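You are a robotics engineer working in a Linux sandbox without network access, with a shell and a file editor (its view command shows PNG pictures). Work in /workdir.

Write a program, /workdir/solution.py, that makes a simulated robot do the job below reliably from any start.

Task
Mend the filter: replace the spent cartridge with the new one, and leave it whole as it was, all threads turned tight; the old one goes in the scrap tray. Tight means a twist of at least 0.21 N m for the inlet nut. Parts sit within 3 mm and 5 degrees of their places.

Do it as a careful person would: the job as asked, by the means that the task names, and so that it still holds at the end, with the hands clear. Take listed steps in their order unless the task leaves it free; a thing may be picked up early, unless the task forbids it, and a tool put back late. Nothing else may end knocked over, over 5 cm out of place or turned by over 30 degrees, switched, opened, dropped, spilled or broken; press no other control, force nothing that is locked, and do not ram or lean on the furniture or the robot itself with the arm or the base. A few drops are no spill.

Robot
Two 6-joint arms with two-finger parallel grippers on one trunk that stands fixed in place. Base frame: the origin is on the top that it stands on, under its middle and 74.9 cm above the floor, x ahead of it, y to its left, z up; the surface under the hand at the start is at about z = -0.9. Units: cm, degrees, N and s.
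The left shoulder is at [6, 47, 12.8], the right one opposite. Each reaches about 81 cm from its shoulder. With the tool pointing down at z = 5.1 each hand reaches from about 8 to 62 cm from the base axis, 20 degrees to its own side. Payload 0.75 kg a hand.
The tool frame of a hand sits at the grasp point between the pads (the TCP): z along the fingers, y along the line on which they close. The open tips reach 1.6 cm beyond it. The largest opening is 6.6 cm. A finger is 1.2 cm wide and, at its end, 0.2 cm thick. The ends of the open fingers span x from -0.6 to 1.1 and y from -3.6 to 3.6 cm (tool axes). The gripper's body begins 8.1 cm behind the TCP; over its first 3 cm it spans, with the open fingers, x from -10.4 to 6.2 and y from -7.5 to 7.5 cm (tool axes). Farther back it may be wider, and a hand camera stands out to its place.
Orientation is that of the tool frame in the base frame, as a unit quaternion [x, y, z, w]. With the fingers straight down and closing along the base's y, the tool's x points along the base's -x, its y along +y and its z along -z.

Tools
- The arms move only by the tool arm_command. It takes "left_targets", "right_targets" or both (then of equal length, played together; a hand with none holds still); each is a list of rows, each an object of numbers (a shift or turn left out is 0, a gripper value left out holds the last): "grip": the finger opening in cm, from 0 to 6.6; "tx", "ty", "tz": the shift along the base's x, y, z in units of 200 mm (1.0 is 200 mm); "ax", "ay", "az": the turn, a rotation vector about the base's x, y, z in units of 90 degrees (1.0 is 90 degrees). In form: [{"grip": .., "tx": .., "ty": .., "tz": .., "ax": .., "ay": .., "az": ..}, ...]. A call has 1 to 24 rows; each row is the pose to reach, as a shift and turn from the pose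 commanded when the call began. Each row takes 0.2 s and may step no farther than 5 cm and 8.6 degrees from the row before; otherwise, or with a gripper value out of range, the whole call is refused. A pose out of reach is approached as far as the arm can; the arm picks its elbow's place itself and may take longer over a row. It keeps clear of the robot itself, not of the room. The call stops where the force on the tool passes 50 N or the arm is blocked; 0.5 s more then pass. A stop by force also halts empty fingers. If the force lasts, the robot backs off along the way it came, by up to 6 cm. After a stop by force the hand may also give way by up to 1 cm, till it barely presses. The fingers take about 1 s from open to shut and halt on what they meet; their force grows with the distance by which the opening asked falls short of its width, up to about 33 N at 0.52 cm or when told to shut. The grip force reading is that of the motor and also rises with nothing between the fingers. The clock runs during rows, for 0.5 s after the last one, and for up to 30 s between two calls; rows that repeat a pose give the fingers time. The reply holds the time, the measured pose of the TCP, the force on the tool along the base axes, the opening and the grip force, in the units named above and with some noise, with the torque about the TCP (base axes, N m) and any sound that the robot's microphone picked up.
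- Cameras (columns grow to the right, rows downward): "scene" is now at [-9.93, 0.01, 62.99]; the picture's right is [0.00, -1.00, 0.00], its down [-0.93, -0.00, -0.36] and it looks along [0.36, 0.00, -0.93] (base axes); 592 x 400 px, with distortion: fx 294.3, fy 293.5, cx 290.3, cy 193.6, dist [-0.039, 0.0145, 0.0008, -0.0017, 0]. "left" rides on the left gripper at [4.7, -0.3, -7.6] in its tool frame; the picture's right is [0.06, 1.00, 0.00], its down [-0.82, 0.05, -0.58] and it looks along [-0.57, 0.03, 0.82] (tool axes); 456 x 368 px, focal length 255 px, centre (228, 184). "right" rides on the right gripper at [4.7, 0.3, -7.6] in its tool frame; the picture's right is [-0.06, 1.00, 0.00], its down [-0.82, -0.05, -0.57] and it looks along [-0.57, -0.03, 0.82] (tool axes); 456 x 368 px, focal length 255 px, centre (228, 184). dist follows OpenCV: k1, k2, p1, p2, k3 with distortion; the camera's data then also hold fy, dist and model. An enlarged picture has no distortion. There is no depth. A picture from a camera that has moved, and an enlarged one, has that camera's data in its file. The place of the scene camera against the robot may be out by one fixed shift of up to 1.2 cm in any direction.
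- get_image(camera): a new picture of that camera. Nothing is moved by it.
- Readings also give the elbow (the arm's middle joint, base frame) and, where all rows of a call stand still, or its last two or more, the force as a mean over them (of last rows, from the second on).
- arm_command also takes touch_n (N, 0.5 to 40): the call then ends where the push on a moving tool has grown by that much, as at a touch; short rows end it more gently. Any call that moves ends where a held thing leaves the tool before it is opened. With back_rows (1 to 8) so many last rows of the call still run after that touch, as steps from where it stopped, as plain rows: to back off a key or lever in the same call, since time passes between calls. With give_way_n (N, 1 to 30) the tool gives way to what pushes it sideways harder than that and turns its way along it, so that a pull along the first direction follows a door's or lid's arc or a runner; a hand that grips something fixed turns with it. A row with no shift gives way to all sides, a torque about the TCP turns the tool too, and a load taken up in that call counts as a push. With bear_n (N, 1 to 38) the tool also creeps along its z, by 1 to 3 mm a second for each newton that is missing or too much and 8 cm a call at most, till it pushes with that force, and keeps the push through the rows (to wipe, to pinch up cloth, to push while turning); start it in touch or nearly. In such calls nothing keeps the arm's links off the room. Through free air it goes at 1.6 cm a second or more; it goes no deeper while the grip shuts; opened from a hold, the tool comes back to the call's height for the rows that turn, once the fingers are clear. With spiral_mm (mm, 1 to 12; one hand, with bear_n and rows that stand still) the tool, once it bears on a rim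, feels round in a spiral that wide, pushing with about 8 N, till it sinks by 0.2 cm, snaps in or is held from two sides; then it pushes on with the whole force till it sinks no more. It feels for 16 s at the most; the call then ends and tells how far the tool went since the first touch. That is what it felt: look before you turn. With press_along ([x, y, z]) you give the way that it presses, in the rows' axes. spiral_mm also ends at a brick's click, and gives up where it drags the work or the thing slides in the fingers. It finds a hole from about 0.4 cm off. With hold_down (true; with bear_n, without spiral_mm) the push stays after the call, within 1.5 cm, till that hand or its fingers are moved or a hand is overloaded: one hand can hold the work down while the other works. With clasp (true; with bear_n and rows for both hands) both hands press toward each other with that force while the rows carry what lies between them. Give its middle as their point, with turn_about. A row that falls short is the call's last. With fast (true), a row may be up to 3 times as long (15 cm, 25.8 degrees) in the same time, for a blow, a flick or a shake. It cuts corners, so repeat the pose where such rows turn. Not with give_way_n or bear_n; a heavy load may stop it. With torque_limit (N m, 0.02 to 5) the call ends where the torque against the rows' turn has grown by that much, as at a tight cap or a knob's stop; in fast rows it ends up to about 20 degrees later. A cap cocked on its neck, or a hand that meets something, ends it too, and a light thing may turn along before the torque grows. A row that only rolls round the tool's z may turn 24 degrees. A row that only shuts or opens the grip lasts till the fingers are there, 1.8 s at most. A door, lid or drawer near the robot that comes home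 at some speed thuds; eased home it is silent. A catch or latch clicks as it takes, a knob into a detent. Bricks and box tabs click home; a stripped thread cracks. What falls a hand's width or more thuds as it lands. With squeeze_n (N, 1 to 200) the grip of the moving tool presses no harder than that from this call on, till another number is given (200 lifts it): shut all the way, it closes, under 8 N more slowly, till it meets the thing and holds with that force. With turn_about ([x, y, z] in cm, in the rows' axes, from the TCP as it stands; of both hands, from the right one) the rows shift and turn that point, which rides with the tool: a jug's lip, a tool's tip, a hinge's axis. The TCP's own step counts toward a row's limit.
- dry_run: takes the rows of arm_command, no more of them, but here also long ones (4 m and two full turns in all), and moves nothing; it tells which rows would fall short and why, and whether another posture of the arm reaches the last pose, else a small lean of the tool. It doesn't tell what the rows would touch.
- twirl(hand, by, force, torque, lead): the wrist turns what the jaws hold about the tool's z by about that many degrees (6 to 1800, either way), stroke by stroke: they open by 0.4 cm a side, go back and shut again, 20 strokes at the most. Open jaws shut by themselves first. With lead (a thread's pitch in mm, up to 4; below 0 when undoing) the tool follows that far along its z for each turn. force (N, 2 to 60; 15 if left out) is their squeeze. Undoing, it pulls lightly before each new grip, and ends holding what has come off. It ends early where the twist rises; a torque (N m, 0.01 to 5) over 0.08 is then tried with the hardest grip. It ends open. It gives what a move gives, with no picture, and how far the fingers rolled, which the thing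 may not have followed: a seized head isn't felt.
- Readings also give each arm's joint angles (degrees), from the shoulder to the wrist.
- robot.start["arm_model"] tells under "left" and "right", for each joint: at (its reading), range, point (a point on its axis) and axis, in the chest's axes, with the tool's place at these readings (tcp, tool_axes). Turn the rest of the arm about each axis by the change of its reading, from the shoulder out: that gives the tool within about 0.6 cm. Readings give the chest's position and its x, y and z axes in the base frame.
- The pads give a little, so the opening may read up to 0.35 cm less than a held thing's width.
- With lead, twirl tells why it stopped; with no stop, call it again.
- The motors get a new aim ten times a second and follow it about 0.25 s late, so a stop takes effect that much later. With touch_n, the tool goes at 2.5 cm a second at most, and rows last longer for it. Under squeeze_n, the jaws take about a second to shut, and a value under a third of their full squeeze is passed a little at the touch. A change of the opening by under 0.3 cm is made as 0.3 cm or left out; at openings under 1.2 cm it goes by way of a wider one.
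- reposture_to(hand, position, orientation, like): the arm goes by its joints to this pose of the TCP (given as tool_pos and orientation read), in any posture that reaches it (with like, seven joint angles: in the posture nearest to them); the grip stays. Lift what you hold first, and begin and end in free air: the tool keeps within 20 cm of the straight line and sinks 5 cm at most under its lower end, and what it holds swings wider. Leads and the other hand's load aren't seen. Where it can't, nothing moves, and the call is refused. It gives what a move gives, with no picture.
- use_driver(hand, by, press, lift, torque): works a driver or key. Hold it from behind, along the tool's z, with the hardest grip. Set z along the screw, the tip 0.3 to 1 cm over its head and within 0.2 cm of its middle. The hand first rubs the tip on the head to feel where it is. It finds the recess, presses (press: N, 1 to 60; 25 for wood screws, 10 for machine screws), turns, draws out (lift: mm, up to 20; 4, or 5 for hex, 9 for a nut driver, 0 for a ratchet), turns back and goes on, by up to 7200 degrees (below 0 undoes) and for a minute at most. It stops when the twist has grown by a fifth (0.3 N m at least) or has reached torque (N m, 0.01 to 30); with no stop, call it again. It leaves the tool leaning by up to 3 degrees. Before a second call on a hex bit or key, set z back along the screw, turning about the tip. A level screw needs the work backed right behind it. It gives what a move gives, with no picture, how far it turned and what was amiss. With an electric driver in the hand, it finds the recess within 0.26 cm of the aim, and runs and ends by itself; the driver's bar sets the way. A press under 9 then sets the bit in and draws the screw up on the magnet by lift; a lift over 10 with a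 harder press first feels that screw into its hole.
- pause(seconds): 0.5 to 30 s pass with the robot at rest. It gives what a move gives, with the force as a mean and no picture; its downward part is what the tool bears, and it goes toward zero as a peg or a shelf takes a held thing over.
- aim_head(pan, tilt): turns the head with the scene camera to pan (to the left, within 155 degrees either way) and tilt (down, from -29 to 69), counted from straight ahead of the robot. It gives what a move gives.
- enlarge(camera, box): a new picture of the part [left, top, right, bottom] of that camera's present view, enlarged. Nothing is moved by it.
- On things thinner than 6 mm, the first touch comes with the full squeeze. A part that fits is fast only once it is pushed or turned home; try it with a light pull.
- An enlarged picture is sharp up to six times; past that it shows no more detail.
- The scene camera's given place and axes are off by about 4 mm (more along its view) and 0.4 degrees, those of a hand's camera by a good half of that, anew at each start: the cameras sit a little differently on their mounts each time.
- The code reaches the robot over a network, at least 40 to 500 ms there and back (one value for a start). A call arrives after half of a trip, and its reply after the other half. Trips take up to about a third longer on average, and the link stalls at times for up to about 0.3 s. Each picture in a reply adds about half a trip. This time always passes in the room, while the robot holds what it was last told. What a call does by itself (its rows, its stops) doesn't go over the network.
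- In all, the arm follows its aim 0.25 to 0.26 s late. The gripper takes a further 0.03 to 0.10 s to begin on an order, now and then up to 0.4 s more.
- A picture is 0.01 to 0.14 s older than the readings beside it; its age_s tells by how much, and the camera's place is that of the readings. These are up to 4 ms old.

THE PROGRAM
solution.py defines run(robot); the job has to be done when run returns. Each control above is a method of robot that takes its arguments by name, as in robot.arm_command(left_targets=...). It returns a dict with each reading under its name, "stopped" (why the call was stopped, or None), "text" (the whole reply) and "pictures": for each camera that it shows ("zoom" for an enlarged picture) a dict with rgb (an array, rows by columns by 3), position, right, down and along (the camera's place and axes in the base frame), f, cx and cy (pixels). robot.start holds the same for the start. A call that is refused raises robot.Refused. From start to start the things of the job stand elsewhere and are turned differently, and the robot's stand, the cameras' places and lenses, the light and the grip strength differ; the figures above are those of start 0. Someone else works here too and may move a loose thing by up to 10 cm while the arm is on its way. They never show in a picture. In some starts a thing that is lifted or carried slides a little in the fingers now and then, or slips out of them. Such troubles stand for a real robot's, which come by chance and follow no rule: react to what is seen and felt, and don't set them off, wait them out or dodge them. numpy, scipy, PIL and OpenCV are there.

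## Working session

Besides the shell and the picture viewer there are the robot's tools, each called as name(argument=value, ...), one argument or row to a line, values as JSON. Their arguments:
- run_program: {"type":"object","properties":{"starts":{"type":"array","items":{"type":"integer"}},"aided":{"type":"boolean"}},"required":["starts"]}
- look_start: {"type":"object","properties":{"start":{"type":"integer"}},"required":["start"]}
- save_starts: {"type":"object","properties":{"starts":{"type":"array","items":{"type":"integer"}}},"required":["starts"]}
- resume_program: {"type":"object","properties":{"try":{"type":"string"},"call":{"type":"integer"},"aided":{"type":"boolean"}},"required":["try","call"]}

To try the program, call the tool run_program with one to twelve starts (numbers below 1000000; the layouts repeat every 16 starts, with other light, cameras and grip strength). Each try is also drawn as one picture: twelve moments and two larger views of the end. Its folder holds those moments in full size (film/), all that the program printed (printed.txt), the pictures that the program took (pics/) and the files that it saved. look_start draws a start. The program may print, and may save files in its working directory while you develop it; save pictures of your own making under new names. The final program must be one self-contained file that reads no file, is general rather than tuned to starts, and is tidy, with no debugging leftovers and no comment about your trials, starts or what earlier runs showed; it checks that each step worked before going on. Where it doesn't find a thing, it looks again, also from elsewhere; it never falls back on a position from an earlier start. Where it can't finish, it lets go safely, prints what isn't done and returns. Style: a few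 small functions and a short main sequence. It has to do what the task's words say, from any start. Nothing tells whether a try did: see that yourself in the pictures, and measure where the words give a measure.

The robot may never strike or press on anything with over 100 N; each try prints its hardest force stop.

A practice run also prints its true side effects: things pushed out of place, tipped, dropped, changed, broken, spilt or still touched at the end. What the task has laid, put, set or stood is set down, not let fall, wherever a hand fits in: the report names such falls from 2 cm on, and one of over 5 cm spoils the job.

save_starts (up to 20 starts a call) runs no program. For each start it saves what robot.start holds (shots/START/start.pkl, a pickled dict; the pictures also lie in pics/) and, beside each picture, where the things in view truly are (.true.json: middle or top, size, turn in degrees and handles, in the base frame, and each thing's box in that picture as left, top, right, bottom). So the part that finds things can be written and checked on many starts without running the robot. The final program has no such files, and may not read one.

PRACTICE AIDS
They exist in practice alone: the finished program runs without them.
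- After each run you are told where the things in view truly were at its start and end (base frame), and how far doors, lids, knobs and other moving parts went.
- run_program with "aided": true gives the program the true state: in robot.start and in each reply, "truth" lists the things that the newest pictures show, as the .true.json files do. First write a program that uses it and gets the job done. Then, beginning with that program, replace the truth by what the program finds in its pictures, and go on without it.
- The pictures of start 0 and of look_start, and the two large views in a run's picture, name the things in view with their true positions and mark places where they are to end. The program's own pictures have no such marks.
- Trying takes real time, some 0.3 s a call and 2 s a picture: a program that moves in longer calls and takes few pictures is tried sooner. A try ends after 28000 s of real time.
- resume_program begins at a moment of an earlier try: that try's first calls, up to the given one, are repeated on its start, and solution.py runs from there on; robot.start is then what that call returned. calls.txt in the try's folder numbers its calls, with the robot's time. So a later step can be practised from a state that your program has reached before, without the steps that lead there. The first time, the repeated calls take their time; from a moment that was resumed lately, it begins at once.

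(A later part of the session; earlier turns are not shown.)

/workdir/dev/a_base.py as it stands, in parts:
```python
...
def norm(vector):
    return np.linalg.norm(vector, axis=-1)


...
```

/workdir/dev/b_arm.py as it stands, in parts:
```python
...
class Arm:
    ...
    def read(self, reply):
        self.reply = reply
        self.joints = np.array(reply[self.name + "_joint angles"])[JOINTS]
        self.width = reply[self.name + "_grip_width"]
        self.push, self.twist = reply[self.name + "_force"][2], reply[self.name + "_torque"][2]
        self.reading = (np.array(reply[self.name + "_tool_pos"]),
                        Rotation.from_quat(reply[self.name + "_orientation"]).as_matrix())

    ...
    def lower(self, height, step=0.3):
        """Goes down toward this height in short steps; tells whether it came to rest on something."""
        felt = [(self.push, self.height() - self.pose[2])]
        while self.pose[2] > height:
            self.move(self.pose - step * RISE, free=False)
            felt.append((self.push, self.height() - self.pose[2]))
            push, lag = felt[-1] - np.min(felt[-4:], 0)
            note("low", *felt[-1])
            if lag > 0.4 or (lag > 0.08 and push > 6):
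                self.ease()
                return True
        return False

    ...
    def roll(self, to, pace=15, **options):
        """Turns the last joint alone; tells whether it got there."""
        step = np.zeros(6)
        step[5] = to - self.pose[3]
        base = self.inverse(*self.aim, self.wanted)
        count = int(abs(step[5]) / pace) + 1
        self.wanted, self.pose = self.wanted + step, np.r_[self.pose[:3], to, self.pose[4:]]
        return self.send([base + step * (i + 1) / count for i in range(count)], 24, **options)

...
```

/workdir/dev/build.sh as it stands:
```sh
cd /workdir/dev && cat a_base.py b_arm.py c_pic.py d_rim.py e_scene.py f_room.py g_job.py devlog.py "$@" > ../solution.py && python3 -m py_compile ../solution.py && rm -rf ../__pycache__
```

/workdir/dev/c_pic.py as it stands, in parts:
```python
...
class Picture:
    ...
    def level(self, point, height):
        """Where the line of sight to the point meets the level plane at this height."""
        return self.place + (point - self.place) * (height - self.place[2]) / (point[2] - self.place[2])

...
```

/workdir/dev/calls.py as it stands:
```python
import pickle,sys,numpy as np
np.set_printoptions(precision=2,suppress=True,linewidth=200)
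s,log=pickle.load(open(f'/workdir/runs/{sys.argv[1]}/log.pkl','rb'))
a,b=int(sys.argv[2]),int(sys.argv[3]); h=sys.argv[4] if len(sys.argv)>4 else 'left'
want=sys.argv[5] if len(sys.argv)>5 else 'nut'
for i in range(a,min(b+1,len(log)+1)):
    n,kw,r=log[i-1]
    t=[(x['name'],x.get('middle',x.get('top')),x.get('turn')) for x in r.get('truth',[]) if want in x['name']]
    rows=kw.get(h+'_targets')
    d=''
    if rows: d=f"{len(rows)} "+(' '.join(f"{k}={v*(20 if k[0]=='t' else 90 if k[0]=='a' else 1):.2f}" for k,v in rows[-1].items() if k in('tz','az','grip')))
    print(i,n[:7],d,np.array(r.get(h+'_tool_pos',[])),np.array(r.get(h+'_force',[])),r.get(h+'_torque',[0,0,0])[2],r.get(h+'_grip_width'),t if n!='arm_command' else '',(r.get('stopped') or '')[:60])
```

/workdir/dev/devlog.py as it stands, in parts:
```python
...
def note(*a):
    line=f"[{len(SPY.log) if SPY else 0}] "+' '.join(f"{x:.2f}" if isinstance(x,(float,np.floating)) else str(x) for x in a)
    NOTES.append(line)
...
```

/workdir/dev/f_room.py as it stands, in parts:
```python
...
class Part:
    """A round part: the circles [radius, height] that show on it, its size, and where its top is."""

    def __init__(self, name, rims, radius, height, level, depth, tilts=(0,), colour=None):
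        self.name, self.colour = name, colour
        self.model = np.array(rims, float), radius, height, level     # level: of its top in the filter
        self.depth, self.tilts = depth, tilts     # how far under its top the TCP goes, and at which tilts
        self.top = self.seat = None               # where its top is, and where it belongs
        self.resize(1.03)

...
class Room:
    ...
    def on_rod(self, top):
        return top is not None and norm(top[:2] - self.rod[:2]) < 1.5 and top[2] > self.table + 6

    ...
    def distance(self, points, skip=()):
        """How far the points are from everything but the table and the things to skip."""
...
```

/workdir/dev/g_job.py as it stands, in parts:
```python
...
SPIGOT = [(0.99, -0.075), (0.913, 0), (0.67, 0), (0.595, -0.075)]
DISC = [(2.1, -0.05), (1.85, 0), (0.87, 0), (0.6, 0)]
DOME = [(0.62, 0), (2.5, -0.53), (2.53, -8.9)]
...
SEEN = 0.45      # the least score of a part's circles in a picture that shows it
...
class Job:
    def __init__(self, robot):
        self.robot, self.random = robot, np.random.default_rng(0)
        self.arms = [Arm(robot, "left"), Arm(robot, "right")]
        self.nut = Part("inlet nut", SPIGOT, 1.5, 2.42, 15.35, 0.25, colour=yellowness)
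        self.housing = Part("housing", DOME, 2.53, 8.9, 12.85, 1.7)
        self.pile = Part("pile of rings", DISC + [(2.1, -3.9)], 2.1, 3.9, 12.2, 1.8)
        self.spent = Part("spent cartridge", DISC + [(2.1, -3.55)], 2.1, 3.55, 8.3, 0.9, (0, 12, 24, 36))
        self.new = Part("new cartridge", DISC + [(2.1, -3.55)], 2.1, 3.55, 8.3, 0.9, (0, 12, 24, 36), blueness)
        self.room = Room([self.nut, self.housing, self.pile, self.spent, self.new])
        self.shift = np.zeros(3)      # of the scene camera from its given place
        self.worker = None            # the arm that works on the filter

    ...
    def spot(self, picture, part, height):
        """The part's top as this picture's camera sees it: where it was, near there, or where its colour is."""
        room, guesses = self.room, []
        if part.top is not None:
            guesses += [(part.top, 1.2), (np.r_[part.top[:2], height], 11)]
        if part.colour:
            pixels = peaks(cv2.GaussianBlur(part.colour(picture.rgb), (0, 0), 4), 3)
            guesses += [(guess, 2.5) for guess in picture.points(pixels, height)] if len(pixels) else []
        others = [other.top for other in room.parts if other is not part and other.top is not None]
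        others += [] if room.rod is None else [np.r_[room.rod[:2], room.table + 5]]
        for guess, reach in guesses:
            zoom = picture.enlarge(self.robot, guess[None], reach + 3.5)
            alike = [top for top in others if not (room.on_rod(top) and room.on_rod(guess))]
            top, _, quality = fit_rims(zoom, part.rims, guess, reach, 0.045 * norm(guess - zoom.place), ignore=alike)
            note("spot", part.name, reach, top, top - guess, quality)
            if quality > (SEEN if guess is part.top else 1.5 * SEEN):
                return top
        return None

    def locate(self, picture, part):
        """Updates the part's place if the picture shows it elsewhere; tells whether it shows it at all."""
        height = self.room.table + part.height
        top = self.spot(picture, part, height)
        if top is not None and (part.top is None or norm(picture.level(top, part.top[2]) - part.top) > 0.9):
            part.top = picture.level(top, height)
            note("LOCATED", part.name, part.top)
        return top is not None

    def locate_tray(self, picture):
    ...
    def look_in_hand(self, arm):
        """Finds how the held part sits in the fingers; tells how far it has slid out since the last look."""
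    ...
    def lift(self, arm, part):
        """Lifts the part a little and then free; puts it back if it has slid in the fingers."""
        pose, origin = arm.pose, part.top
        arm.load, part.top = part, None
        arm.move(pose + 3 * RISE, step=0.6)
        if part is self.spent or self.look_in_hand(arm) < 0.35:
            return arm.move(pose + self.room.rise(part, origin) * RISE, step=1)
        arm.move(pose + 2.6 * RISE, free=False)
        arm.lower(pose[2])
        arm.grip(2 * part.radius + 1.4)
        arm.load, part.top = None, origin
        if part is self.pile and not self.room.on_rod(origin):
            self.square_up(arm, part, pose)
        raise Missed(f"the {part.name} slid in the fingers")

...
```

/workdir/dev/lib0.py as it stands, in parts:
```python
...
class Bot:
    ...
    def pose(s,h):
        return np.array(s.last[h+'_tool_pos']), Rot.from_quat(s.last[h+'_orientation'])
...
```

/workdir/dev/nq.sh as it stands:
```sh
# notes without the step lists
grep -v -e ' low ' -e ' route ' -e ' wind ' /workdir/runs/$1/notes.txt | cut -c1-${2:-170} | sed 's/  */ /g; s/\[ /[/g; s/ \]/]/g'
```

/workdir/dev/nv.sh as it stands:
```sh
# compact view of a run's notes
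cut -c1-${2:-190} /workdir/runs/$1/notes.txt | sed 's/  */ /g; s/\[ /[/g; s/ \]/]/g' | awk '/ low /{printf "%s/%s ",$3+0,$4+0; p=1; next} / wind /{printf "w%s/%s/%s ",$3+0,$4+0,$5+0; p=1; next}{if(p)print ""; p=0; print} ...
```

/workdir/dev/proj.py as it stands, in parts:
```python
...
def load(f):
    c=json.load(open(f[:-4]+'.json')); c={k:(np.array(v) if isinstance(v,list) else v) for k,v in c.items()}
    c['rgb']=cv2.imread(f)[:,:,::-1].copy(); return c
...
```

View /workdir/pics/m.png

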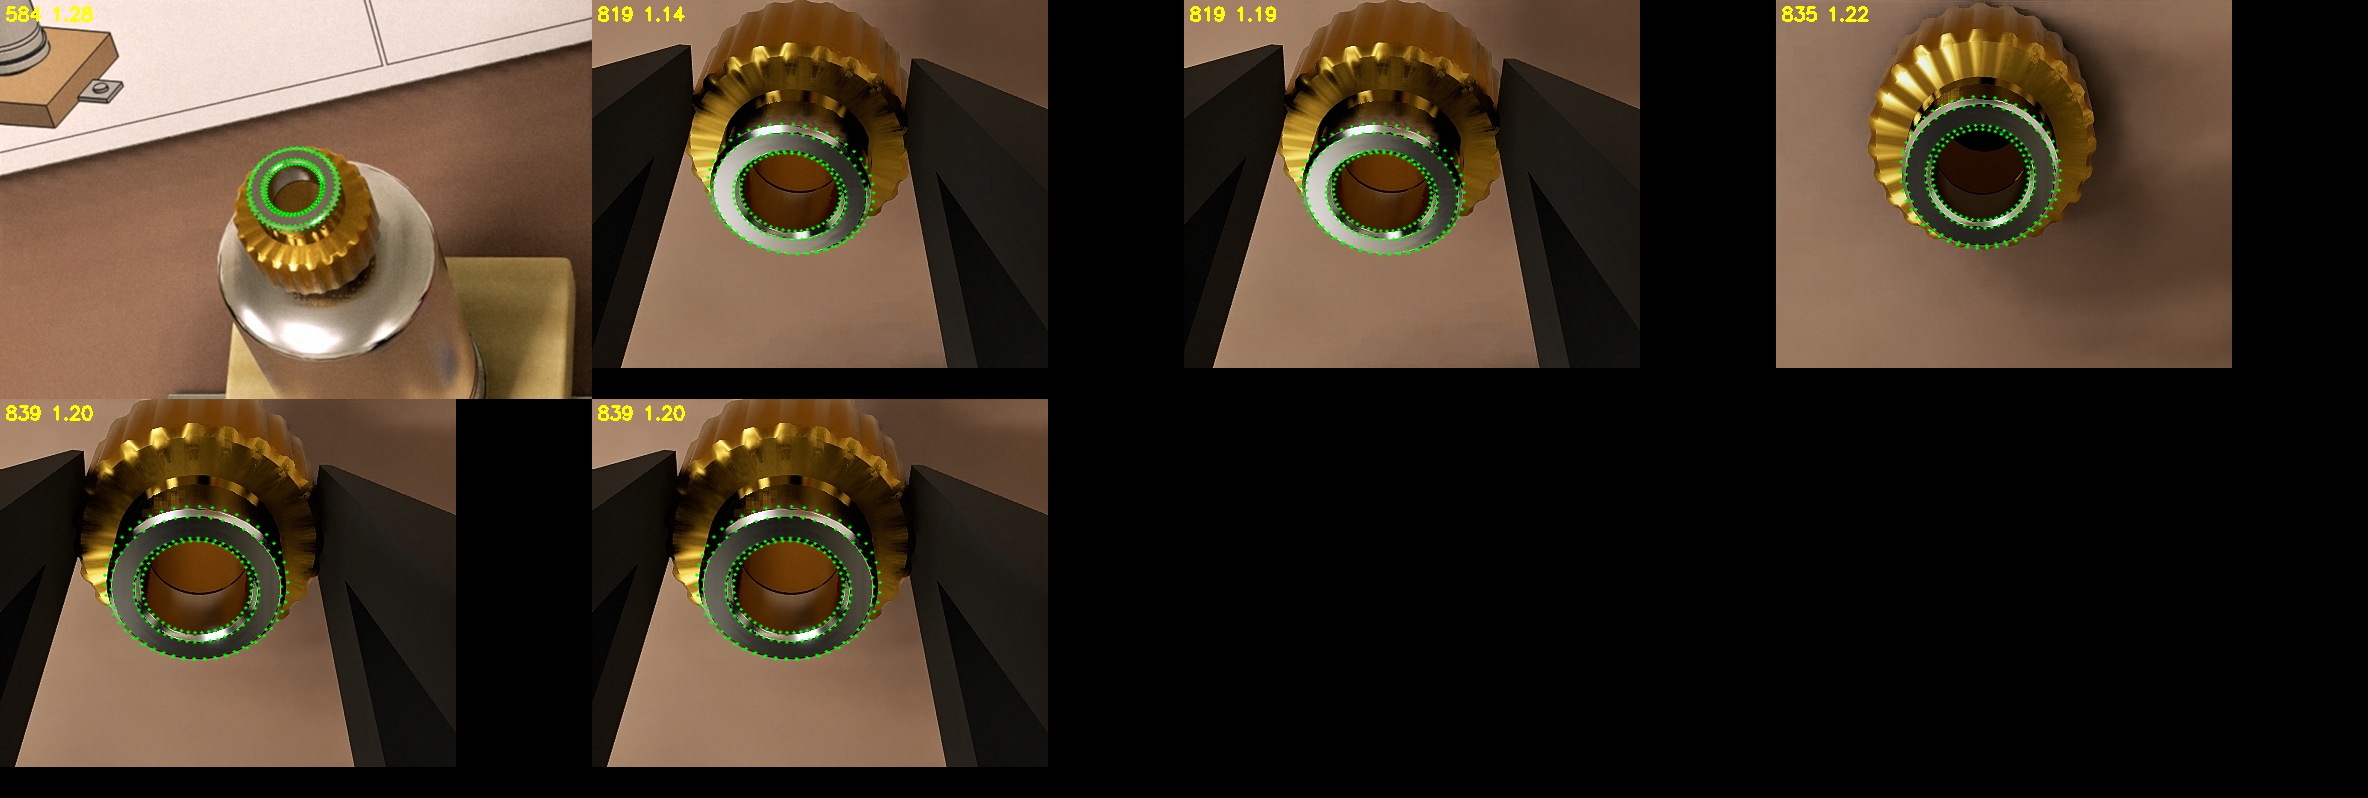

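```bash
cd /workdir/dev; cat > ed.py <<'E'
class F:
    def __init__(s,n): s.n='/workdir/dev/'+n; s.s=open(s.n).read()
    def __enter__(s): return s
    def __call__(s,a,b):
        assert s.s.count(a)==1,(a,s.s.count(a)); s.s=s.s.replace(a,b)
    def __exit__(s,t,*a):
        if t is None: open(s.n,'w').write(s.s)
E
python3 - <<'E'
from ed import F
with F('b_arm.py') as rep:
    rep("step[5] = to - self.pose[3]","step[5] = (self.pose[3] - to) * np.sign(self.axes[5] @ self.tool[1][:, 2])")
    rep("push, lag = felt[-1] - np.min(felt[-4:], 0)","push, lag = felt[-1] - np.maximum(np.min(felt[-4:], 0), [-np.inf, -0.2])")
with F('g_job.py') as rep:
    rep('''        if top is not None and (part.top is None or norm(picture.level(top, part.top[2]) - part.top) > 0.9):
            part.top = picture.level(top, height)
            note("LOCATED", part.name, part.top)
        return top is not None
''','''        if top is None:
            return False
        if self.room.on_rod(top):
            part.top = np.r_[self.room.rod[:2], max(top[2], part.seat[2])]
        elif part.top is None or norm(picture.level(top, part.top[2]) - part.top) > 0.9:
            part.top = picture.level(top, height)
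            note("LOCATED", part.name, part.top)
        return True
''')
    rep('''            if quality > (SEEN if guess is part.top else 1.5 * SEEN):
                return top
''','''            if guess is part.top and quality > SEEN:
                return top
            if quality > 1.5 * SEEN and (not self.worker or room.distance(picture.level(top, height), [part, "tray"]) > -0.5):
                return top
''')
    rep('''        self.nut = Part("inlet nut", SPIGOT, 1.5, 2.42, 15.35, 0.25, colour=yellowness)
        self.housing = Part("housing", DOME, 2.53, 8.9, 12.85, 1.7)
        self.pile = Part("pile of rings", DISC + [(2.1, -3.9)], 2.1, 3.9, 12.2, 1.8)
        self.spent = Part("spent cartridge", DISC + [(2.1, -3.55)], 2.1, 3.55, 8.3, 0.9, (0, 12, 24, 36))
        self.new = Part("new cartridge", DISC + [(2.1, -3.55)], 2.1, 3.55, 8.3, 0.9, (0, 12, 24, 36), blueness)
''','''        self.nut = Part("inlet nut", SPIGOT, 1.5, 2.42, 15.35, 0.45, 0.35, colour=yellowness)
        self.housing = Part("housing", DOME, 2.53, 8.9, 12.85, 1.7, 1.2)
        self.pile = Part("pile of rings", DISC + [(2.1, -3.9)], 2.1, 3.9, 12.2, 1.8, 0.35)
        self.spent = Part("spent cartridge", DISC + [(2.1, -3.55)], 2.1, 3.55, 8.3, 0.9, None, (0, 12, 24, 36))
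        self.new = Part("new cartridge", DISC + [(2.1, -3.55)], 2.1, 3.55, 8.3, 0.9, 0.8, (0, 12, 24, 36), blueness)
''')
    rep("if part is self.spent or self.look_in_hand(arm) < 0.35:","if not part.slack or self.look_in_hand(arm) < part.slack:")
with F('f_room.py') as rep:
    rep("level, depth, tilts=(0,)","level, depth, slack, tilts=(0,)")
    rep("        self.top = self.seat = None ","        self.slack = slack                        # how far it may slide in the fingers\n        self.top = self.seat = None ")
E
sh build.sh; cat > tr.py <<'E'
"""python3 tr.py RUN word : changes of the truth over a run"""
import pickle,sys,numpy as np
s,log=pickle.load(open(f'/workdir/runs/{sys.argv[1]}/log.pkl','rb'))
last={}
a=int(sys.argv[3]) if len(sys.argv)>3 else 0; b=int(sys.argv[4]) if len(sys.argv)>4 else 9999
for i,(n,kw,r) in enumerate(log,1):
    for t in r.get('truth',[]):
        if any(w in t['name'] for w in sys.argv[2].split(',')) and a<=i<=b:
            v=(t.get('centre',t.get('top')),t.get('yaw'),t.get('tilt'))
            if last.get(t['name'])!=v: print(i,t['name'],*v); last[t['name']]=v
E
python3 tr.py 028_start45 housing | cut -c1-60 | head -40; sh nq.sh 028_start45 | grep plan
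```

```text
1 filter housing [13.2, 5.4, 7.8] -102.0 0
128 filter housing [13.3, 5.4, 7.8] -102.0 0
129 filter housing [13.2, 5.5, 10.8] -103.0 0
131 filter housing [13.3, 5.6, 20.6] -103.0 0
132 filter housing [5.9, 20.2, 9.0] -112.0 2
134 filter housing [5.8, 20.1, 4.9] -112.0 1
135 filter housing [5.8, 20.1, 4.6] -112.0 1
136 filter housing [5.8, 20.0, 4.2] -112.0 1
137 filter housing [5.8, 20.0, 4.1] -112.0 1
138 filter housing [5.8, 20.0, 3.9] -113.0 0
139 filter housing [5.8, 20.0, 3.9] -112.0 0
140 filter housing [5.8, 19.9, 3.9] -113.0 0
356 filter housing [5.7, 20.0, 3.9] -113.0 0
357 filter housing [5.8, 19.9, 7.2] -113.0 1
358 filter housing [5.8, 19.8, 7.3] -113.0 1
359 filter housing [5.9, 20.0, 9.1] -113.0 1
360 filter housing [12.5, 9.4, 19.7] -103.0 0
362 filter housing [13.3, 5.6, 16.3] -103.0 0
363 filter housing [13.1, 5.6, 16.7] -103.0 1
364 filter housing [13.2, 5.4, 16.4] -103.0 1
365 filter housing [13.3, 5.4, 16.6] -103.0 0
366 filter housing [13.2, 5.5, 16.1] -103.0 1
367 filter housing [13.2, 5.5, 15.9] -103.0 1
368 filter housing [13.2, 5.4, 15.8] -103.0 1
369 filter housing [13.2, 5.4, 15.4] -103.0 1
370 filter housing [13.2, 5.5, 15.0] -103.0 1
371 filter housing [13.2, 5.5, 14.7] -103.0 1
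372 filter housing [13.2, 5.4, 14.5] -103.0 1
373 filter housing [13.2, 5.4, 14.1] -103.0 1
374 filter housing [13.2, 5.4, 13.9] -103.0 1
375 filter housing [13.2, 5.4, 13.6] -103.0 1
376 filter housing [13.2, 5.4, 13.2] -103.0 1
377 filter housing [13.2, 5.4, 12.9] -103.0 1
378 filter housing [13.2, 5.4, 12.7] -103.0 1
379 filter housing [13.2, 5.4, 12.3] -103.0 1
380 filter housing [13.2, 5.4, 12.0] -103.0 1
381 filter housing [13.2, 5.4, 11.8] -103.0 1
382 filter housing [13.2, 5.4, 11.4] -103.0 1
383 filter housing [13.2, 5.4, 11.1] -103.0 1
384 filter housing [13.2, 5.4, 10.9] -103.0 1
[44] plan inlet nut [1.63] left [13.2 5.23 14.17 0. 0. 0.] [20. 20. 1.33 0. 0. 0.] True
[124] plan housing [1.65] left [13.2 5.23 10.24 0. 0. 0.] [6. 20. 6.31 0. 0. 0.] True
[149] plan pile of rings [1.85] left [13.2 5.23 9.49 0. 0. 0.] [28. 12. 1.25 0. 0. 0.] True
[175] plan spent cartridge [8.92 inf 8.26 1.46] right [13.2 5.23 6.52 0. 12. 0.] [3.07 -27.86 2.2 -30. 12. 0.] True
[240] plan new cartridge [7.89 0. 8.6] left [21.28 -5.07 1.8 0. 0. 0.] [13.2 5.23 6.52 0. 0. 0.] True
[301] plan pile of rings [6.85 0.01] left [28.03 11.87 1.3 0. 0. 0.] [13.2 5.23 9.49 0. 0. 0.] True
[350] plan housing [6.65 0.] left [5.91 19.79 6.33 0. 0. 0.] [13.2 5.23 10.24 0. 0. 0.] True
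[406] plan inlet nut [6.63 0.] left [20.12 19.8 1.46 0. 0. 0.] [13.2 5.23 14.17 0. 0. 0.] True
```

run_program(
  starts=[56,60,62,50],
  aided=true,
)

```text
start 56: the program ran to its end; ended at 1003 s after 610 calls; force stops 0; side effects: none; picture: runs/029_start56/film.png
truly, at the start (base frame, cm): new cartridge middle [17.5, 6.9, 1.8], turned -60.0 degrees; filter housing middle [13.8, -11.4, 8.8], turned 100.0 degrees; inlet nut middle [13.8, -11.4, 14.8], turned 40.0 degrees; scrap top [10.4, 23.6, 0.4], turned 100.0 degrees
truly, at the end (base frame, cm): filter housing middle [13.8, -11.3, 8.8], turned 96.0 degrees; inlet nut middle [13.8, -11.4, 14.7], turned -75.0 degrees; spent cartridge middle [10.5, 22.9, 2.2], turned 89.0 degrees; scrap top [10.4, 23.6, 0.4], turned 100.0 degrees; scrap tray middle [10.4, 23.6, 1.7], turned 100.0 degrees
The filter is mended.

start 60: the program ran to its end; ended at 699 s after 379 calls; force stops 2, the hardest at 61 N; side effects: sf carbon is still touched; picture: runs/029_start60/film.png
truly, at the start (base frame, cm): new cartridge middle [-4.9, -14.2, 0.9], turned 50.0 degrees; filter housing middle [5.1, 9.0, 7.7], turned -93.0 degrees; inlet nut middle [5.1, 9.0, 13.5], turned -93.0 degrees; scrap top [0.4, -25.8, -0.5], turned -93.0 degrees; leaflet middle [24.5, 9.2, 12.8], turned -102.0 degrees; scrap tray middle [0.4, -25.8, 0.8], turned -93.0 degrees
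truly, at the end (base frame, cm): outlet screen middle [5.1, 9.0, 3.6], turned -93.0 degrees; new cartridge middle [10.5, 1.6, 1.8], turned 102.0 degrees; mineral bead cup middle [-9.8, 27.9, 0.0], turned -144.0 degrees; sediment pad middle [-9.8, 27.9, 1.6], turned -144.0 degrees; inlet screen middle [-9.9, 27.9, 2.6], turned -144.0 degrees; filter housing middle [-9.5, 15.8, 3.7], turned -134.0 degrees; inlet nut middle [0.4, 24.0, 0.3], turned 147.0 degrees; spent cartridge middle [0.2, -25.5, 1.3], turned -79.0 degrees; scrap top [0.4, -25.8, -0.5], turned -93.0 degrees; leaflet middle [24.6, 9.2, 12.8], turned -102.0 degrees; scrap tray middle [0.4, -25.8, 0.8], turned -93.0 degrees
Stopped, as the left hand cannot reach [  4.  -15.3  17.6]. Not done: new cartridge fitted to the filter; pile of rings fitted to the filter; housing fitted to the filter; inlet nut fitted to the filter
While letting go, the left arm was stopped: stopped in row 4 (left hand): the force on the tool passed its limit at 50 N (the readings are from after the stop); the commanded pose is now the measured one.
While letting go, the left arm was stopped: stopped in row 3 (left hand): the force on the tool passed its limit at 61 N (the readings are from after the stop); the commanded pose is now the measured one.

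start 62: the program ran to its end; ended at 923 s after 560 calls; force stops 0; side effects: none; picture: runs/029_start62/film.png
truly, at the start (base frame, cm): new cartridge middle [18.6, 11.9, 1.0], turned 135.0 degrees; filter housing middle [12.1, -9.1, 7.7], turned 102.0 degrees; inlet nut middle [12.1, -9.1, 13.6], turned 7.0 degrees; scrap top [8.0, 25.8, -0.4], turned 102.0 degrees; scrap tray middle [8.0, 25.8, 1.0], turned 102.0 degrees
truly, at the end (base frame, cm): filter housing middle [12.1, -9.1, 7.7], turned 105.0 degrees; inlet nut middle [12.1, -9.1, 13.5], turned 177.0 degrees; spent cartridge middle [7.3, 25.1, 1.4], turned 100.0 degrees; scrap top [8.0, 25.8, -0.4], turned 102.0 degrees; scrap tray middle [8.0, 25.8, 1.0], turned 102.0 degrees
The filter is mended.

start 50: the program ran to its end; ended at 967 s after 564 calls; force stops 0; side effects: none; picture: runs/029_start50/film.png
truly, at the start (base frame, cm): new cartridge middle [9.3, -7.4, 1.3], turned -179.0 degrees; filter housing middle [12.4, 10.3, 8.2], turned -90.0 degrees; inlet nut middle [12.4, 10.3, 14.2], turned -90.0 degrees; scrap top [9.2, -24.6, -0.2], turned -90.0 degrees; leaflet middle [33.6, 14.0, 13.4], turned -75.0 degrees; scrap tray middle [9.2, -24.6, 1.2], turned -90.0 degrees
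truly, at the end (base frame, cm): filter housing middle [12.4, 10.3, 8.2], turned -90.0 degrees; inlet nut middle [12.4, 10.3, 14.2], turned 143.0 degrees; spent cartridge middle [8.9, -24.4, 1.7], turned -121.0 degrees; scrap top [9.2, -24.6, -0.2], turned -90.0 degrees; leaflet middle [33.6, 14.0, 13.4], turned -75.0 degrees; scrap tray middle [9.2, -24.6, 1.2], turned -90.0 degrees
The filter is mended.
```

```bash
cd /workdir; sh dev/nv.sh 029_start60 | grep -v -e ' view ' -e 'nut' | cut -c1-200 | tail -42; python3 dev/tr.py 028_start45 housing 396 | cut -c1-60 | head -30; python3 dev/calls.py 029_start60 370 379
```

```text
2.5/-0.04 4/0.06 6.2/0.13 21.8/0.39 
[277] down pile of rings [-0.09 -0. 0.19 -0.11 -0.1 -0.11]
[281] look pile of rings [-10.12 27.97 3.06] [-0.02 -0.03 -0.02] 1.66
[281] route [14. -1.65 10.61] [-6.43 -7.56 -2.64] 2.65 -2.89 2.65
[286] spot housing 1.20 [-9.98 16.04 6.98] [-0.07 0.16 -1.34] 1.45
[287] spot pile of rings 1.20 [-10.31 27.94 2.66] [-0.2 -0.03 -0.4] 1.60
[288] spot new cartridge 1.20 [-5.54 -14.47 2.19] [0.03 -0.07 -0.34] 1.43
[288] plan spent cartridge [14.93 inf 12.72 3.28] right [4.61 8.71 6.53 0. 12. 0.] [-0.16 -25.84 2.03 0. 12. 0.] True
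[288] views 99 2.54
[288] route [-1.3 1.62 -0.01] [3.14 -13.44 9.68] 2.99 -1.01 2.92
[302] route [0.39 -2.51 2.47] [-0.44 -0.26 2.41] 2.65 2.13 2.65
[305] route [0.06 -6.12 6.54] [3.52 -5.51 5.54] 2.25 -1.96 2.25
[310] route [1.37 0.64 1.39] [1.87 -0.95 3.43] 2.70 2.05 2.70
[312] route [2.51 -2.43 -0.09] [0.97 -2.62 2.3] 2.75 2.33 2.07
[315] calibrate right [0.44 0.4 0.35 -1.32 0.77 -3.37 -0.03 -0.11 -0.28 -0.15 0. -0.03 4.67 8.9 7.61 1.03] 
 [0.66 1.04 0.75 0.83 0.16 0.94 0.81 0.42 1.53 0.38 1.63 0.44]
[315] route [1.81 -3.98 8.48] [0.94 -2.35 3.25] 2.63 1.11 2.63
[318] look spent cartridge [4.7 8.9 7.53] [0.03 0.01 -0.08] 0.92
[320] grasp spent cartridge [-0.05 -0.03 -0.11 0.06 0.03 0.13] 4.19 4.33
[322] route [4.1 -10.08 3.91] [5.54 14. 12.85] 0.71 -1.27 0.71
[324] in hand spent cartridge [0.01 -0.01 -0.02] [0.6 -0.2 -0.12] 1.13 [1.87] 4.19
4.4/0.01 3.8/0 4.4/-0.02 4.4/-0.02 3.8/-0.01 4.7/0.02 4.2/0.02 3.8/0.01 5.1/-0.04 4.2/0.02 3.9/0 4.3/0.01 4.3/0.02 9/0.05 20.4/0.35 
[341] down spent cartridge [-0.13 0.21 0.05 -0.5 0.77 -0.1]
[345] look spent cartridge [-0.29 -25.6 3.02] [-0.01 0.05 0.04] 1.30
[345] route [9.32 1.59 9.1] [-6. 8.13 -4.] 2.64 -2.33 2.64
[350] spot housing 1.20 [-9.98 16.04 6.98] [-0.07 0.16 -1.34] 1.44
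[351] spot pile of rings 1.20 [-10.32 27.94 2.65] [-0.2 -0.03 -0.41] 1.60
[352] spot spent cartridge 1.20 [-0.49 -25.98 2.31] [-0.2 -0.38 -0.71] 1.28
[353] spot new cartridge 1.20 [-5.54 -14.47 2.19] [0.03 -0.07 -0.34] 1.43
[353] plan new cartridge [22.86 11.83 16.83] left [-5.57 -14.4 1.63 -45. 24. 0.] [4.61 8.71 6.53 -15. 24. 0.] True
[353] route [-2.34 -2.69 -2.14] [8.55 1.26 6.86] 2.12 -3.38 2.12
[356] look new cartridge [-6.01 -14.25 2.64] [-0.45 0.15 0.11] 1.17
[366] grasp new cartridge [0.81 -0.09 0.88 0.03 -0.27 -0.19] 4.12 4.33
[368] in hand new cartridge [-0.16 0.37 0.09] [1.8 -4.64 -0.54] 0.63 [1.56] 4.12
[369] route [10.7 1.85 9.24] [0.33 -2.06 4.2] 1.88 -3.89 1.88
[372] in hand new cartridge [-0.03 0.24 0.14] [-0.68 5.19 0.07] 0.94 [1.45] 4.12
[375] route [0.49 4.62 -4.] [-2.08 -8.07 5.36] 2.22 2.22 2.22
[377] in hand new cartridge [0.05 -0.04 -0.05] [0.33 -0.23 -0.14] 0.96 [1.12] 4.10
[378] STOPPED stopped in row 4 (left hand): the force on the tool passed its limit at 50 N (the readings are from after the stop); the commanded pose is now the measured one
[378] route [-0.68 14. 19.88] [-4.93 -4.26 -1.69] -1.61 -1.61 -1.61
[379] STOPPED stopped in row 3 (left hand): the force on the tool passed its limit at 61 N (the readings are from after the stop); the commanded pose is now the measured one
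[379] cpu 28.86
396 filter housing [13.2, 5.3, 7.8] -103.0 1
398 filter housing [13.2, 5.4, 7.8] -103.0 0
509 filter housing [13.2, 5.4, 7.8] 125.0 0
510 filter housing [13.2, 5.5, 7.8] 125.0 0
511 filter housing [13.2, 5.5, 7.8] 126.0 0
370 arm_com 24 tz=12.71 az=37.50 [  3.51 -14.9   17.35] [-0.6  6.1 -0.7] 0.0 4.12  
371 arm_com 2 tz=-0.55 az=-0.12 [  3.5  -14.62  14.27] [  0.9 -17.    0.6] 0.03 4.12  
372 enlarge  [] [] 0 None [('inlet nut', None, None)] 
373 arm_com 8 tz=-3.83 az=0.80 [  3.7  -15.24  16.5 ] [-1.   7.1 -0.7] 0.0 4.1  
374 arm_com 5 tz=0.12 az=0.10 [  3.95 -15.26  17.56] [-0.8  4.   0.6] -0.02 4.1  
375 arm_com 8 tz=8.22 az=0.42 [  4.04 -15.28  18.03] [-1.   1.9  1. ] 0.04 4.1  
376 arm_com 15 tz=-16.38 az=-2.61 [10.44  2.44  2.91] [  7.5 -35.2  -1. ] 0.09 4.1  
377 enlarge  [] [] 0 None [('inlet nut', None, None)] 
378 arm_com 5 tz=-4.70 az=-1.54 [10.45  2.47  2.92] [-1.8  1.9 -2. ] 0.06 4.1  stopped in row 4 (left hand): the force on the tool passed i
379 arm_com 24 tz=22.19 az=52.07 [10.4   2.68  3.22] [-1.2  5.  -0.8] 0.15 4.1  stopped in row 3 (left hand): the force on the tool passed i
```

View /workdir/runs/029_start60/film.png

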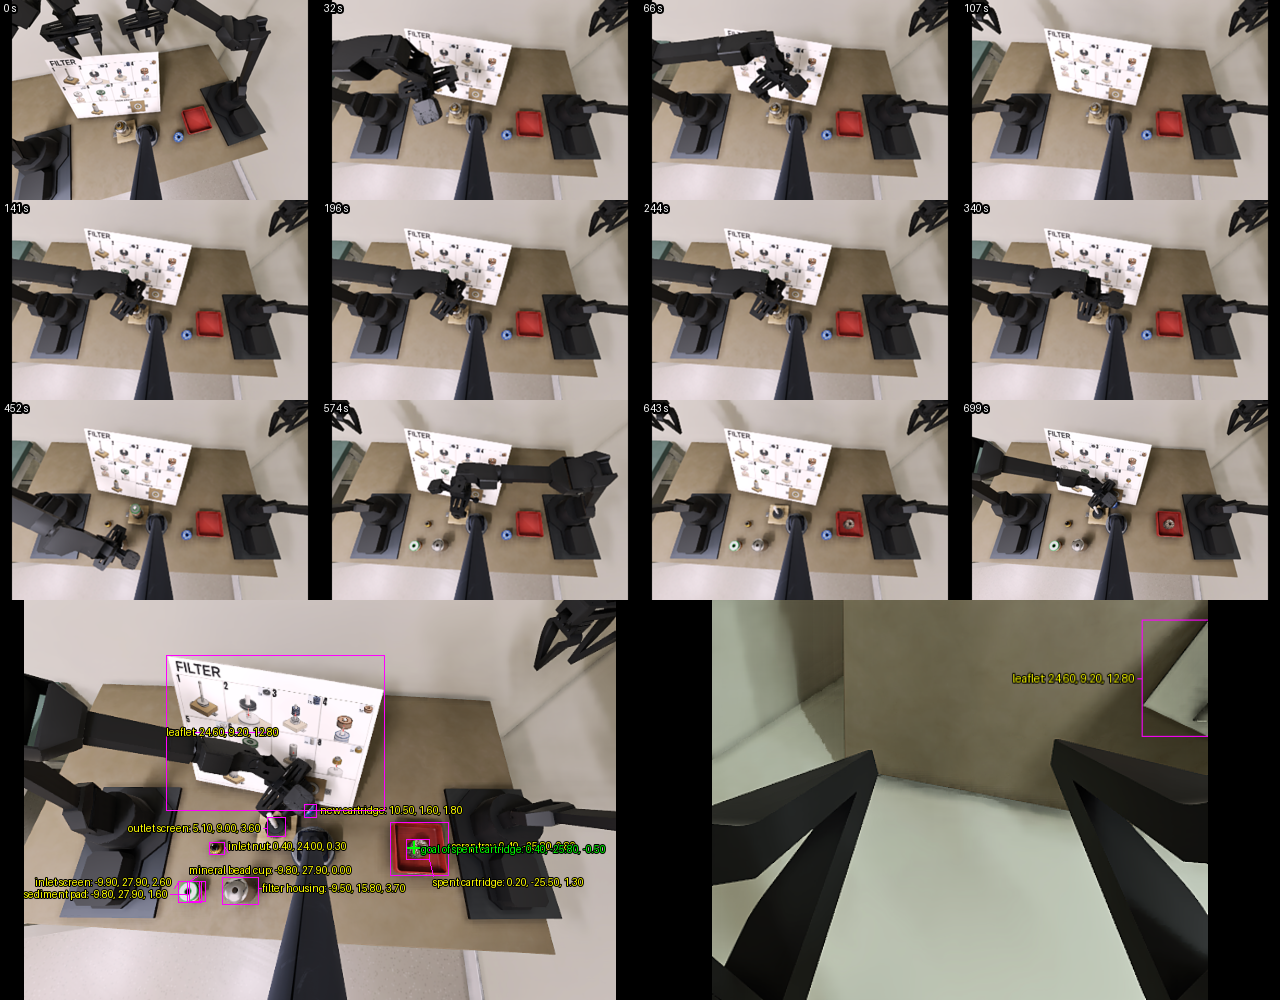

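```bash
cd /workdir; python3 - <<'E'
import pickle,numpy as np
s,log=pickle.load(open('/workdir/runs/029_start60/log.pkl','rb'))
for i in range(354,380):
    n,kw,r=log[i-1]
    rows=kw.get('left_targets',[{}])
    extra=[l for l in r.get('text','').split('\n') if not l.startswith(('time','left_','right_','chest','head','left joints'))]
    print(i,r.get('time'),r.get('left_joint angles'),r.get('left_tool_pos'),r.get('left_elbow'),r.get('left_force'),len(rows),[round(v*(20 if k[0]=='t' else 90),1) for k,v in rows[-1].items()],extra if n=='arm_command' else '')
E
cat runs/02[5-9]*/calls.txt | cut -c1-200 | sed -n 1,5p; python3 - <<'E'
import pickle,glob,collections,re
c=collections.Counter()
for f in sorted(glob.glob('/workdir/runs/02[5-9]*/log.pkl')):
    s,log=pickle.load(open(f,'rb'))
    for i,(n,kw,r) in enumerate(log,1):
        if n!='arm_command': continue
        for l in r.get('text','').split('\n'):
            if not l.startswith(('time','left_','right_','chest','head','left joints','right joints')): c[f[14:25]+' '+re.sub(r'[\d.]+','N',l)[:150]]+=1
for k,v in c.items(): print(v,k)
E
```

```text
354 654.5 [84.4, 22.6, 0.0, 74.0, 11.0, 70.1, -45.2] [7.5, -4.56, 15.61] [7.72, 30.03, 38.2] [-0.6, 11.8, -2.2] 24 [-19.8, -48.0, -17.1, -20.7, -6.3, -116.2] []
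355 657.3 [94.8, 51.6, 0.0, 42.7, 15.8, 72.4, -53.4] [-4.35, -14.1, 5.84] [3.69, 19.88, 26.8] [1.8, 16.5, -0.1] 10 [-11.9, -9.6, -9.6, -2.5, 2.7, -17.9] []
356 None None None None None 1 [] 
357 659.1 [95.1, 51.5, 0.0, 43.7, 16.1, 71.1, -53.8] [-4.73, -14.12, 5.38] [3.61, 19.9, 26.79] [0.0, -3.3, 3.1] 6 [-0.5, 0.4, -5.0, 0.5, 0.1, -1.0] ["left hand out of reach, approached as far as the arm can: row 2 (row 2: the arm would meet the robot's body; short by 1.4 cm and 0.0 degrees)"]
358 660.9 [94.9, 51.7, 0.0, 45.4, 16.2, 70.0, -54.5] [-4.47, -13.89, 4.31] [3.71, 19.91, 26.7] [0.3, 4.6, 2.7] 5 [-0.2, 0.3, -1.5, 0.7, 0.2, -0.6] ["left hand out of reach, approached as far as the arm can: row 5 (row 5: the arm would meet the robot's body; short by 0.7 cm and 1.0 degrees)"]
359 662.8 [94.6, 52.2, 0.0, 46.1, 16.4, 69.3, -55.1] [-4.16, -13.84, 3.47] [3.8, 19.7, 26.51] [0.6, 7.4, 0.7] 5 [-0.3, 0.4, -1.4, 0.7, 0.2, -0.7] ["left hand out of reach, approached as far as the arm can: row 5 (row 5: the arm would meet the robot's body; short by 0.9 cm and 1.0 degrees)"]
360 664.6 [94.5, 52.1, 0.0, 47.0, 16.1, 68.9, -55.5] [-4.0, -13.61, 2.91] [3.8, 19.7, 26.51] [0.3, -4.7, 3.0] 5 [-0.5, 0.3, -1.0, 0.4, 0.0, -0.8] ["left hand out of reach, approached as far as the arm can: row 5 (row 5: the arm would meet the robot's body; short by 0.9 cm and 1.0 degrees)"]
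361 666.5 [94.5, 52.1, 0.0, 47.1, 16.2, 68.4, -55.5] [-3.93, -13.78, 2.92] [3.9, 19.7, 26.5] [-0.2, -2.3, 1.7] 6 [-0.6, 0.3, -0.9, 0.3, 0.3, -0.5] ["left hand out of reach, approached as far as the arm can: row 5 (row 5: the arm would meet the robot's body; short by 0.3 cm and 0.0 degrees)"]
362 668.7 [94.4, 51.8, 0.0, 47.6, 16.6, 67.8, -55.7] [-3.97, -13.81, 3.1] [3.92, 19.8, 26.69] [0.8, -2.5, 2.6] 7 [-0.6, 0.2, -0.8, 0.1, 0.3, -0.6] ["left hand out of reach, approached as far as the arm can: row 7 (row 7: the arm would meet the robot's body; short by 1.0 cm and 1.0 degrees)"]
363 670.7 [94.4, 51.8, 0.0, 48.1, 15.9, 66.8, -55.7] [-3.79, -13.94, 2.78] [3.92, 19.8, 26.69] [1.0, -4.0, 3.0] 7 [-0.6, 0.2, -0.8, -0.0, 0.0, -0.5] ["left hand out of reach, approached as far as the arm can: row 6 (row 6: the arm would meet the robot's body; short by 0.4 cm and 0.0 degrees)"]
364 672.7 [94.5, 52.3, 0.0, 46.5, 16.0, 67.3, -55.5] [-3.93, -14.34, 3.18] [3.9, 19.69, 26.41] [-0.1, -2.6, 2.4] 7 [-0.7, 0.1, -0.6, -0.1, 0.5, -0.4] ["left hand out of reach, approached as far as the arm can: row 6 (row 6: the arm would meet the robot's body; short by 0.4 cm and 0.0 degrees)"]
365 675.0 [94.5, 52.3, 0.0, 48.1, 16.5, 66.2, -55.7] [-3.99, -14.07, 2.39] [3.9, 19.69, 26.41] [-0.6, -6.8, 1.7] 7 [-0.6, 0.4, -0.7, 0.3, 0.4, -0.5] ["left hand out of reach, approached as far as the arm can: row 7 (row 7: the arm would meet the robot's body; short by 0.9 cm and 1.0 degrees)"]
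366 677.0 [94.6, 52.3, 0.0, 47.8, 16.4, 66.3, -55.6] [-4.09, -14.12, 2.49] [3.79, 19.71, 26.39] [0.6, -2.5, 3.3] 1 [0.0] []
367 679.6 [95.0, 53.8, 0.0, 30.9, 14.7, 78.6, -51.8] [-4.51, -15.6, 9.93] [3.59, 19.39, 25.7] [1.7, 19.2, -3.5] 9 [-0.4, -1.5, 7.4, -2.8, -0.5, 0.3] []
368 None None None None None 1 [] 
369 682.1 [95.1, 55.5, 0.0, 23.6, 14.9, 83.2, -50.4] [-4.78, -15.83, 12.26] [3.5, 19.01, 24.91] [1.5, 8.0, -1.5] 5 [-0.4, -0.1, 2.4, -0.9, 0.9, -0.5] []
370 684.7 [87.4, 55.1, 0.0, 14.1, 15.3, 93.6, -48.2] [3.51, -14.9, 17.35] [7.29, 19.01, 25.1] [-0.6, 6.1, -0.7] 24 [13.6, 26.9, 12.7, 3.5, 3.5, 37.5] ['left hand out of reach, approached as far as the arm can: row 6 (row 6: the arm is stretched; short by 2.9 cm and 2.0 degrees)']
371 686.0 [87.4, 51.8, 0.0, 26.3, 15.3, 87.5, -49.7] [3.5, -14.62, 14.27] [7.19, 19.81, 26.71] [0.9, -17.0, 0.6] 2 [-0.1, 0.3, -0.5, 0.0, -0.1, -0.1] []
372 None None None None None 1 [] 
373 687.7 [87.4, 55.7, 0.0, 14.4, 14.8, 92.6, -47.9] [3.7, -15.24, 16.5] [7.3, 18.9, 24.8] [-1.0, 7.1, -0.7] 8 [-0.8, -3.3, -3.8, 0.3, -5.2, 0.8] ['left hand out of reach, approached as far as the arm can: row 1 (row 1: the arm is stretched; short by 1.4 cm and 2.0 degrees)']
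374 688.8 [87.4, 55.5, 0.0, 12.8, 14.1, 93.2, -47.3] [3.95, -15.26, 17.56] [7.31, 18.9, 24.9] [-0.8, 4.0, 0.6] 5 [-0.1, 0.2, 0.1, -0.9, -0.6, 0.1] ['left hand out of reach, approached as far as the arm can: row 1 (row 1: the arm is stretched; short by 3.6 cm and 4.0 degrees)']
375 689.8 [87.3, 55.4, 0.0, 12.2, 14.1, 93.4, -46.9] [4.04, -15.28, 18.03] [7.3, 19.01, 24.88] [-1.0, 1.9, 1.0] 8 [-0.0, -0.9, 8.2, -2.7, 0.2, 0.4] ['left hand out of reach, approached as far as the arm can: row 1 (row 1: the arm is stretched; short by 3.6 cm and 2.0 degrees)']
376 694.4 [77.8, 17.2, 0.0, 111.0, 26.0, 35.5, -80.4] [10.44, 2.44, 2.91] [9.09, 32.81, 39.7] [7.5, -35.2, -1.0] 15 [5.5, 19.2, -16.4, 0.8, -2.9, -2.6] []
377 None None None None None 1 [] 
378 696.6 [77.7, 17.0, 0.0, 111.6, 27.1, 34.6, -80.3] [10.45, 2.47, 2.92] [9.07, 32.88, 39.78] [-1.8, 1.9, -2.0] 5 [-0.8, 2.3, -4.7, 5.5, 0.5, -1.5] ['stops so far: 1, the hardest at 50 N', 'stopped in row 4 (left hand): the force on the tool passed its limit at 50 N (the readings are from after the stop); the commanded pose is now the measured one']
379 698.4 [78.3, 14.8, 0.0, 115.5, 29.4, 28.7, -81.4] [10.4, 2.68, 3.22] [8.7, 33.9, 40.3] [-1.2, 5.0, -0.8] 24 [6.4, 25.7, 22.2, 10.3, -2.2, 52.1] ['stops so far: 2, the hardest at 61 N', 'stopped in row 3 (left hand): the force on the tool passed its limit at 61 N (the readings are from after the stop); the commanded pose is now the measured one']
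1 2.2 s arm_command
2 3.0 s reposture_to
3 4.8 s arm_command
4 5.6 s reposture_to
5 7.0 s aim_head
1 025_start33 stopped in row N (left hand): the torque grew by the amount asked; the commanded pose is now the measured one
1 025_start35 stopped in row N (left hand): the torque grew by the amount asked; the commanded pose is now the measured one
1 025_start37 stopped in row N (left hand): the torque grew by the amount asked; the commanded pose is now the measured one
1 027_start32 stopped in row N (left hand): the torque grew by the amount asked; the commanded pose is now the measured one
2 027_start34 stopped in row N (left hand): the held thing left the tool; the commanded pose is now the measured one
1 027_start34 heard: thud
1 027_start36 stopped in row N (left hand): the torque grew by the amount asked; the commanded pose is now the measured one
1 028_start38 stopped in row N (left hand): the torque grew by the amount asked; the commanded pose is now the measured one
1 028_start39 stopped in row N (left hand): the torque grew by the amount asked; the commanded pose is now the measured one
15 028_start40 right hand out of reach, approached as far as the arm can: row N (row N: joint N at its end (N is at the shoulder); short by N cm and N degrees)
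1 028_start41 stopped in row N (left hand): the torque grew by the amount asked; the commanded pose is now the measured one
1 028_start42 stopped in row N (left hand): the torque grew by the amount asked; the commanded pose is now the measured one
1 028_start43 stopped in row N (left hand): the torque grew by the amount asked; the commanded pose is now the measured one
1 028_start44 stopped in row N (right hand): the held thing left the tool; the commanded pose is now the measured one
1 028_start45 stopped in row N (left hand): the torque grew by the amount asked; the commanded pose is now the measured one
22 028_start46 right hand out of reach, approached as far as the arm can: row N (row N: joint N at its end (N is at the shoulder); short by N cm and N degrees)
7 028_start46 stopped in row N (right hand): the held thing left the tool; the commanded pose is now the measured one
1 028_start47 stopped in row N (left hand): the torque grew by the amount asked; the commanded pose is now the measured one
1 029_start50 stopped in row N (left hand): the torque grew by the amount asked; the commanded pose is now the measured one
1 029_start56 stopped in row N (right hand): the torque grew by the amount asked; the commanded pose is now the measured one
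9 029_start60 left hand out of reach, approached as far as the arm can: row N (row N: the arm would meet the robot's body; short by N cm and N degrees)
4 029_start60 left hand out of reach, approached as far as the arm can: row N (row N: the arm is stretched; short by N cm and N degrees)
2 029_start60 stops so far: N, the hardest at N N
2 029_start60 stopped in row N (left hand): the force on the tool passed its limit at N N (the readings are from after the stop); the commanded pose is now the meas
1 029_start62 stopped in row N (right hand): the torque grew by the amount asked; the commanded pose is now the measured one
```

```bash
cd /workdir/dev; cat off.py | head -40; grep -l dry_run *.py; cat e5.py | head -30
```

```text
"""offline helpers"""
import pickle, glob, json, os, sys, time
from PIL import Image
def load_code(*parts):
    g={}
    for p in parts: exec(compile(open(f'/workdir/dev/{p}.py').read(),f'/workdir/dev/{p}.py','exec'),g)
    return g
RUNS=['012_start0','014_start17','013_start18','013_start19','014_start20','013_start21','013_start22','014_start23','014_start24','014_start25','014_start26','014_start27','014_start28','014_start29','014_start30','014_start31']
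import numpy as np
np.set_printoptions(precision=2, suppress=True, linewidth=190)
class Fake:
    def __init__(s,start): s.start=start
def load(run):
    d=f'/workdir/runs/{run}'
    start,log=pickle.load(open(d+'/log.pkl','rb'))
    out=[]; last=start; used=set()
    files=[(x,json.load(open(x[:-4]+'.json'))) for x in sorted(glob.glob(d+'/pics/*.png')) if not os.path.basename(x).startswith('000')]
    for i,(name,kw,r) in enumerate(log):
        if 'left_joint angles' in r: last=r
        for c,p in r.get('pictures',{}).items():
            f=next((x for x,j in files if x.endswith(c+'.png') and np.allclose(j['position'],p['position'],atol=.02) and abs(j['f']-p['f'])<.1 and x not in used),None)
            if f is None: continue
            used.add(f)
            out.append(dict(i=i+1,kind=c,cam=kw.get('camera'),data=p,file=f,reply=last,truth=r.get('truth')))
    return start,log,out
def pic(G,e,arm=None):
    data=dict(e['data']); data['rgb']=np.array(Image.open(e['file']).convert('RGB'))
    if arm: arm.read(e['reply'])
    return G['Picture'](data,arm)
import cv2
def draw(G,p,rims,top,axis=(0,0,1),scale=2,col=(0,255,0),im=None,txt=None):
    if im is None: im=cv2.resize(p.rgb.astype(np.uint8),None,fx=scale,fy=scale,interpolation=cv2.INTER_CUBIC)
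    axis=np.array(axis,float); u=np.cross(axis,[0,1,.01]); u/=np.linalg.norm(u); v=np.cross(axis,u)
    a=np.linspace(0,2*np.pi,48,endpoint=False)[:,None]
    for r,z in np.array(rims)[:,:2]:
        o=u*np.cos(a)+v*np.sin(a); P=top+r*o+z*axis
        if z<=-1: P=P[((p.place-P)*o).sum(1)>0]
        for q in p.pixels(P): cv2.circle(im,tuple(int(x) for x in np.round(((q+.5)*scale-.5)*16)),16,col,-1,cv2.LINE_AA,4)
    if txt: cv2.putText(im,txt,(5,20),0,.6,(255,255,0),2)
    return im
e1.py
e4.py
def run(robot):
    robot=Spy(robot)
    try:
        arms=[Arm(robot,n) for n in ('left','right')]
        for a in arms: a.park()
        r=robot.aim_head(pan=0,tilt=69)
        robot.get_image(camera='scene')
        n=np.array(robot.truth['inlet nut']['centre']); top=n+[0,0,1.2]
        robot.enlarge(camera='scene',box=[140,80,440,300])
        arm=arms[0] if n[1]>0 else arms[1]; s=arm.side
        arm.move([12,28*s,28,0,0,0],[*(top+[0,0,8]),0,0,0])
        snap(arm)
        for d,roll,tilt,lean in (((0,0,8),0,0,0),((0,0,3),0,0,0),((0,2,4),0,20,0),((0,-2,4),0,-18,0),((0,1,5),50,0,0),((0,1,5),-50,0,0),((0,0,4),0,0,15),((0,0,4),0,0,-15),((3,4,7),0,0,0),((-2,4,7),0,0,0),((0,8,5),0,0,0)):
            arm.move([*(top+np.array(d)*[1,s,1]),roll,tilt,lean]); e0=arm.where()-arm.pose
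            if False:
                k=len(robot.log); arm.settle()
            p=snap(arm); uv=p.pixels(top); w=255*4/norm(top-p.place)
            robot.enlarge(camera=arm.name,box=[float(v) for v in (max(0,uv[0]-w),max(0,uv[1]-w*.8),min(456,uv[0]+w),min(368,uv[1]+w*.8))])
    finally: robot.save()
```

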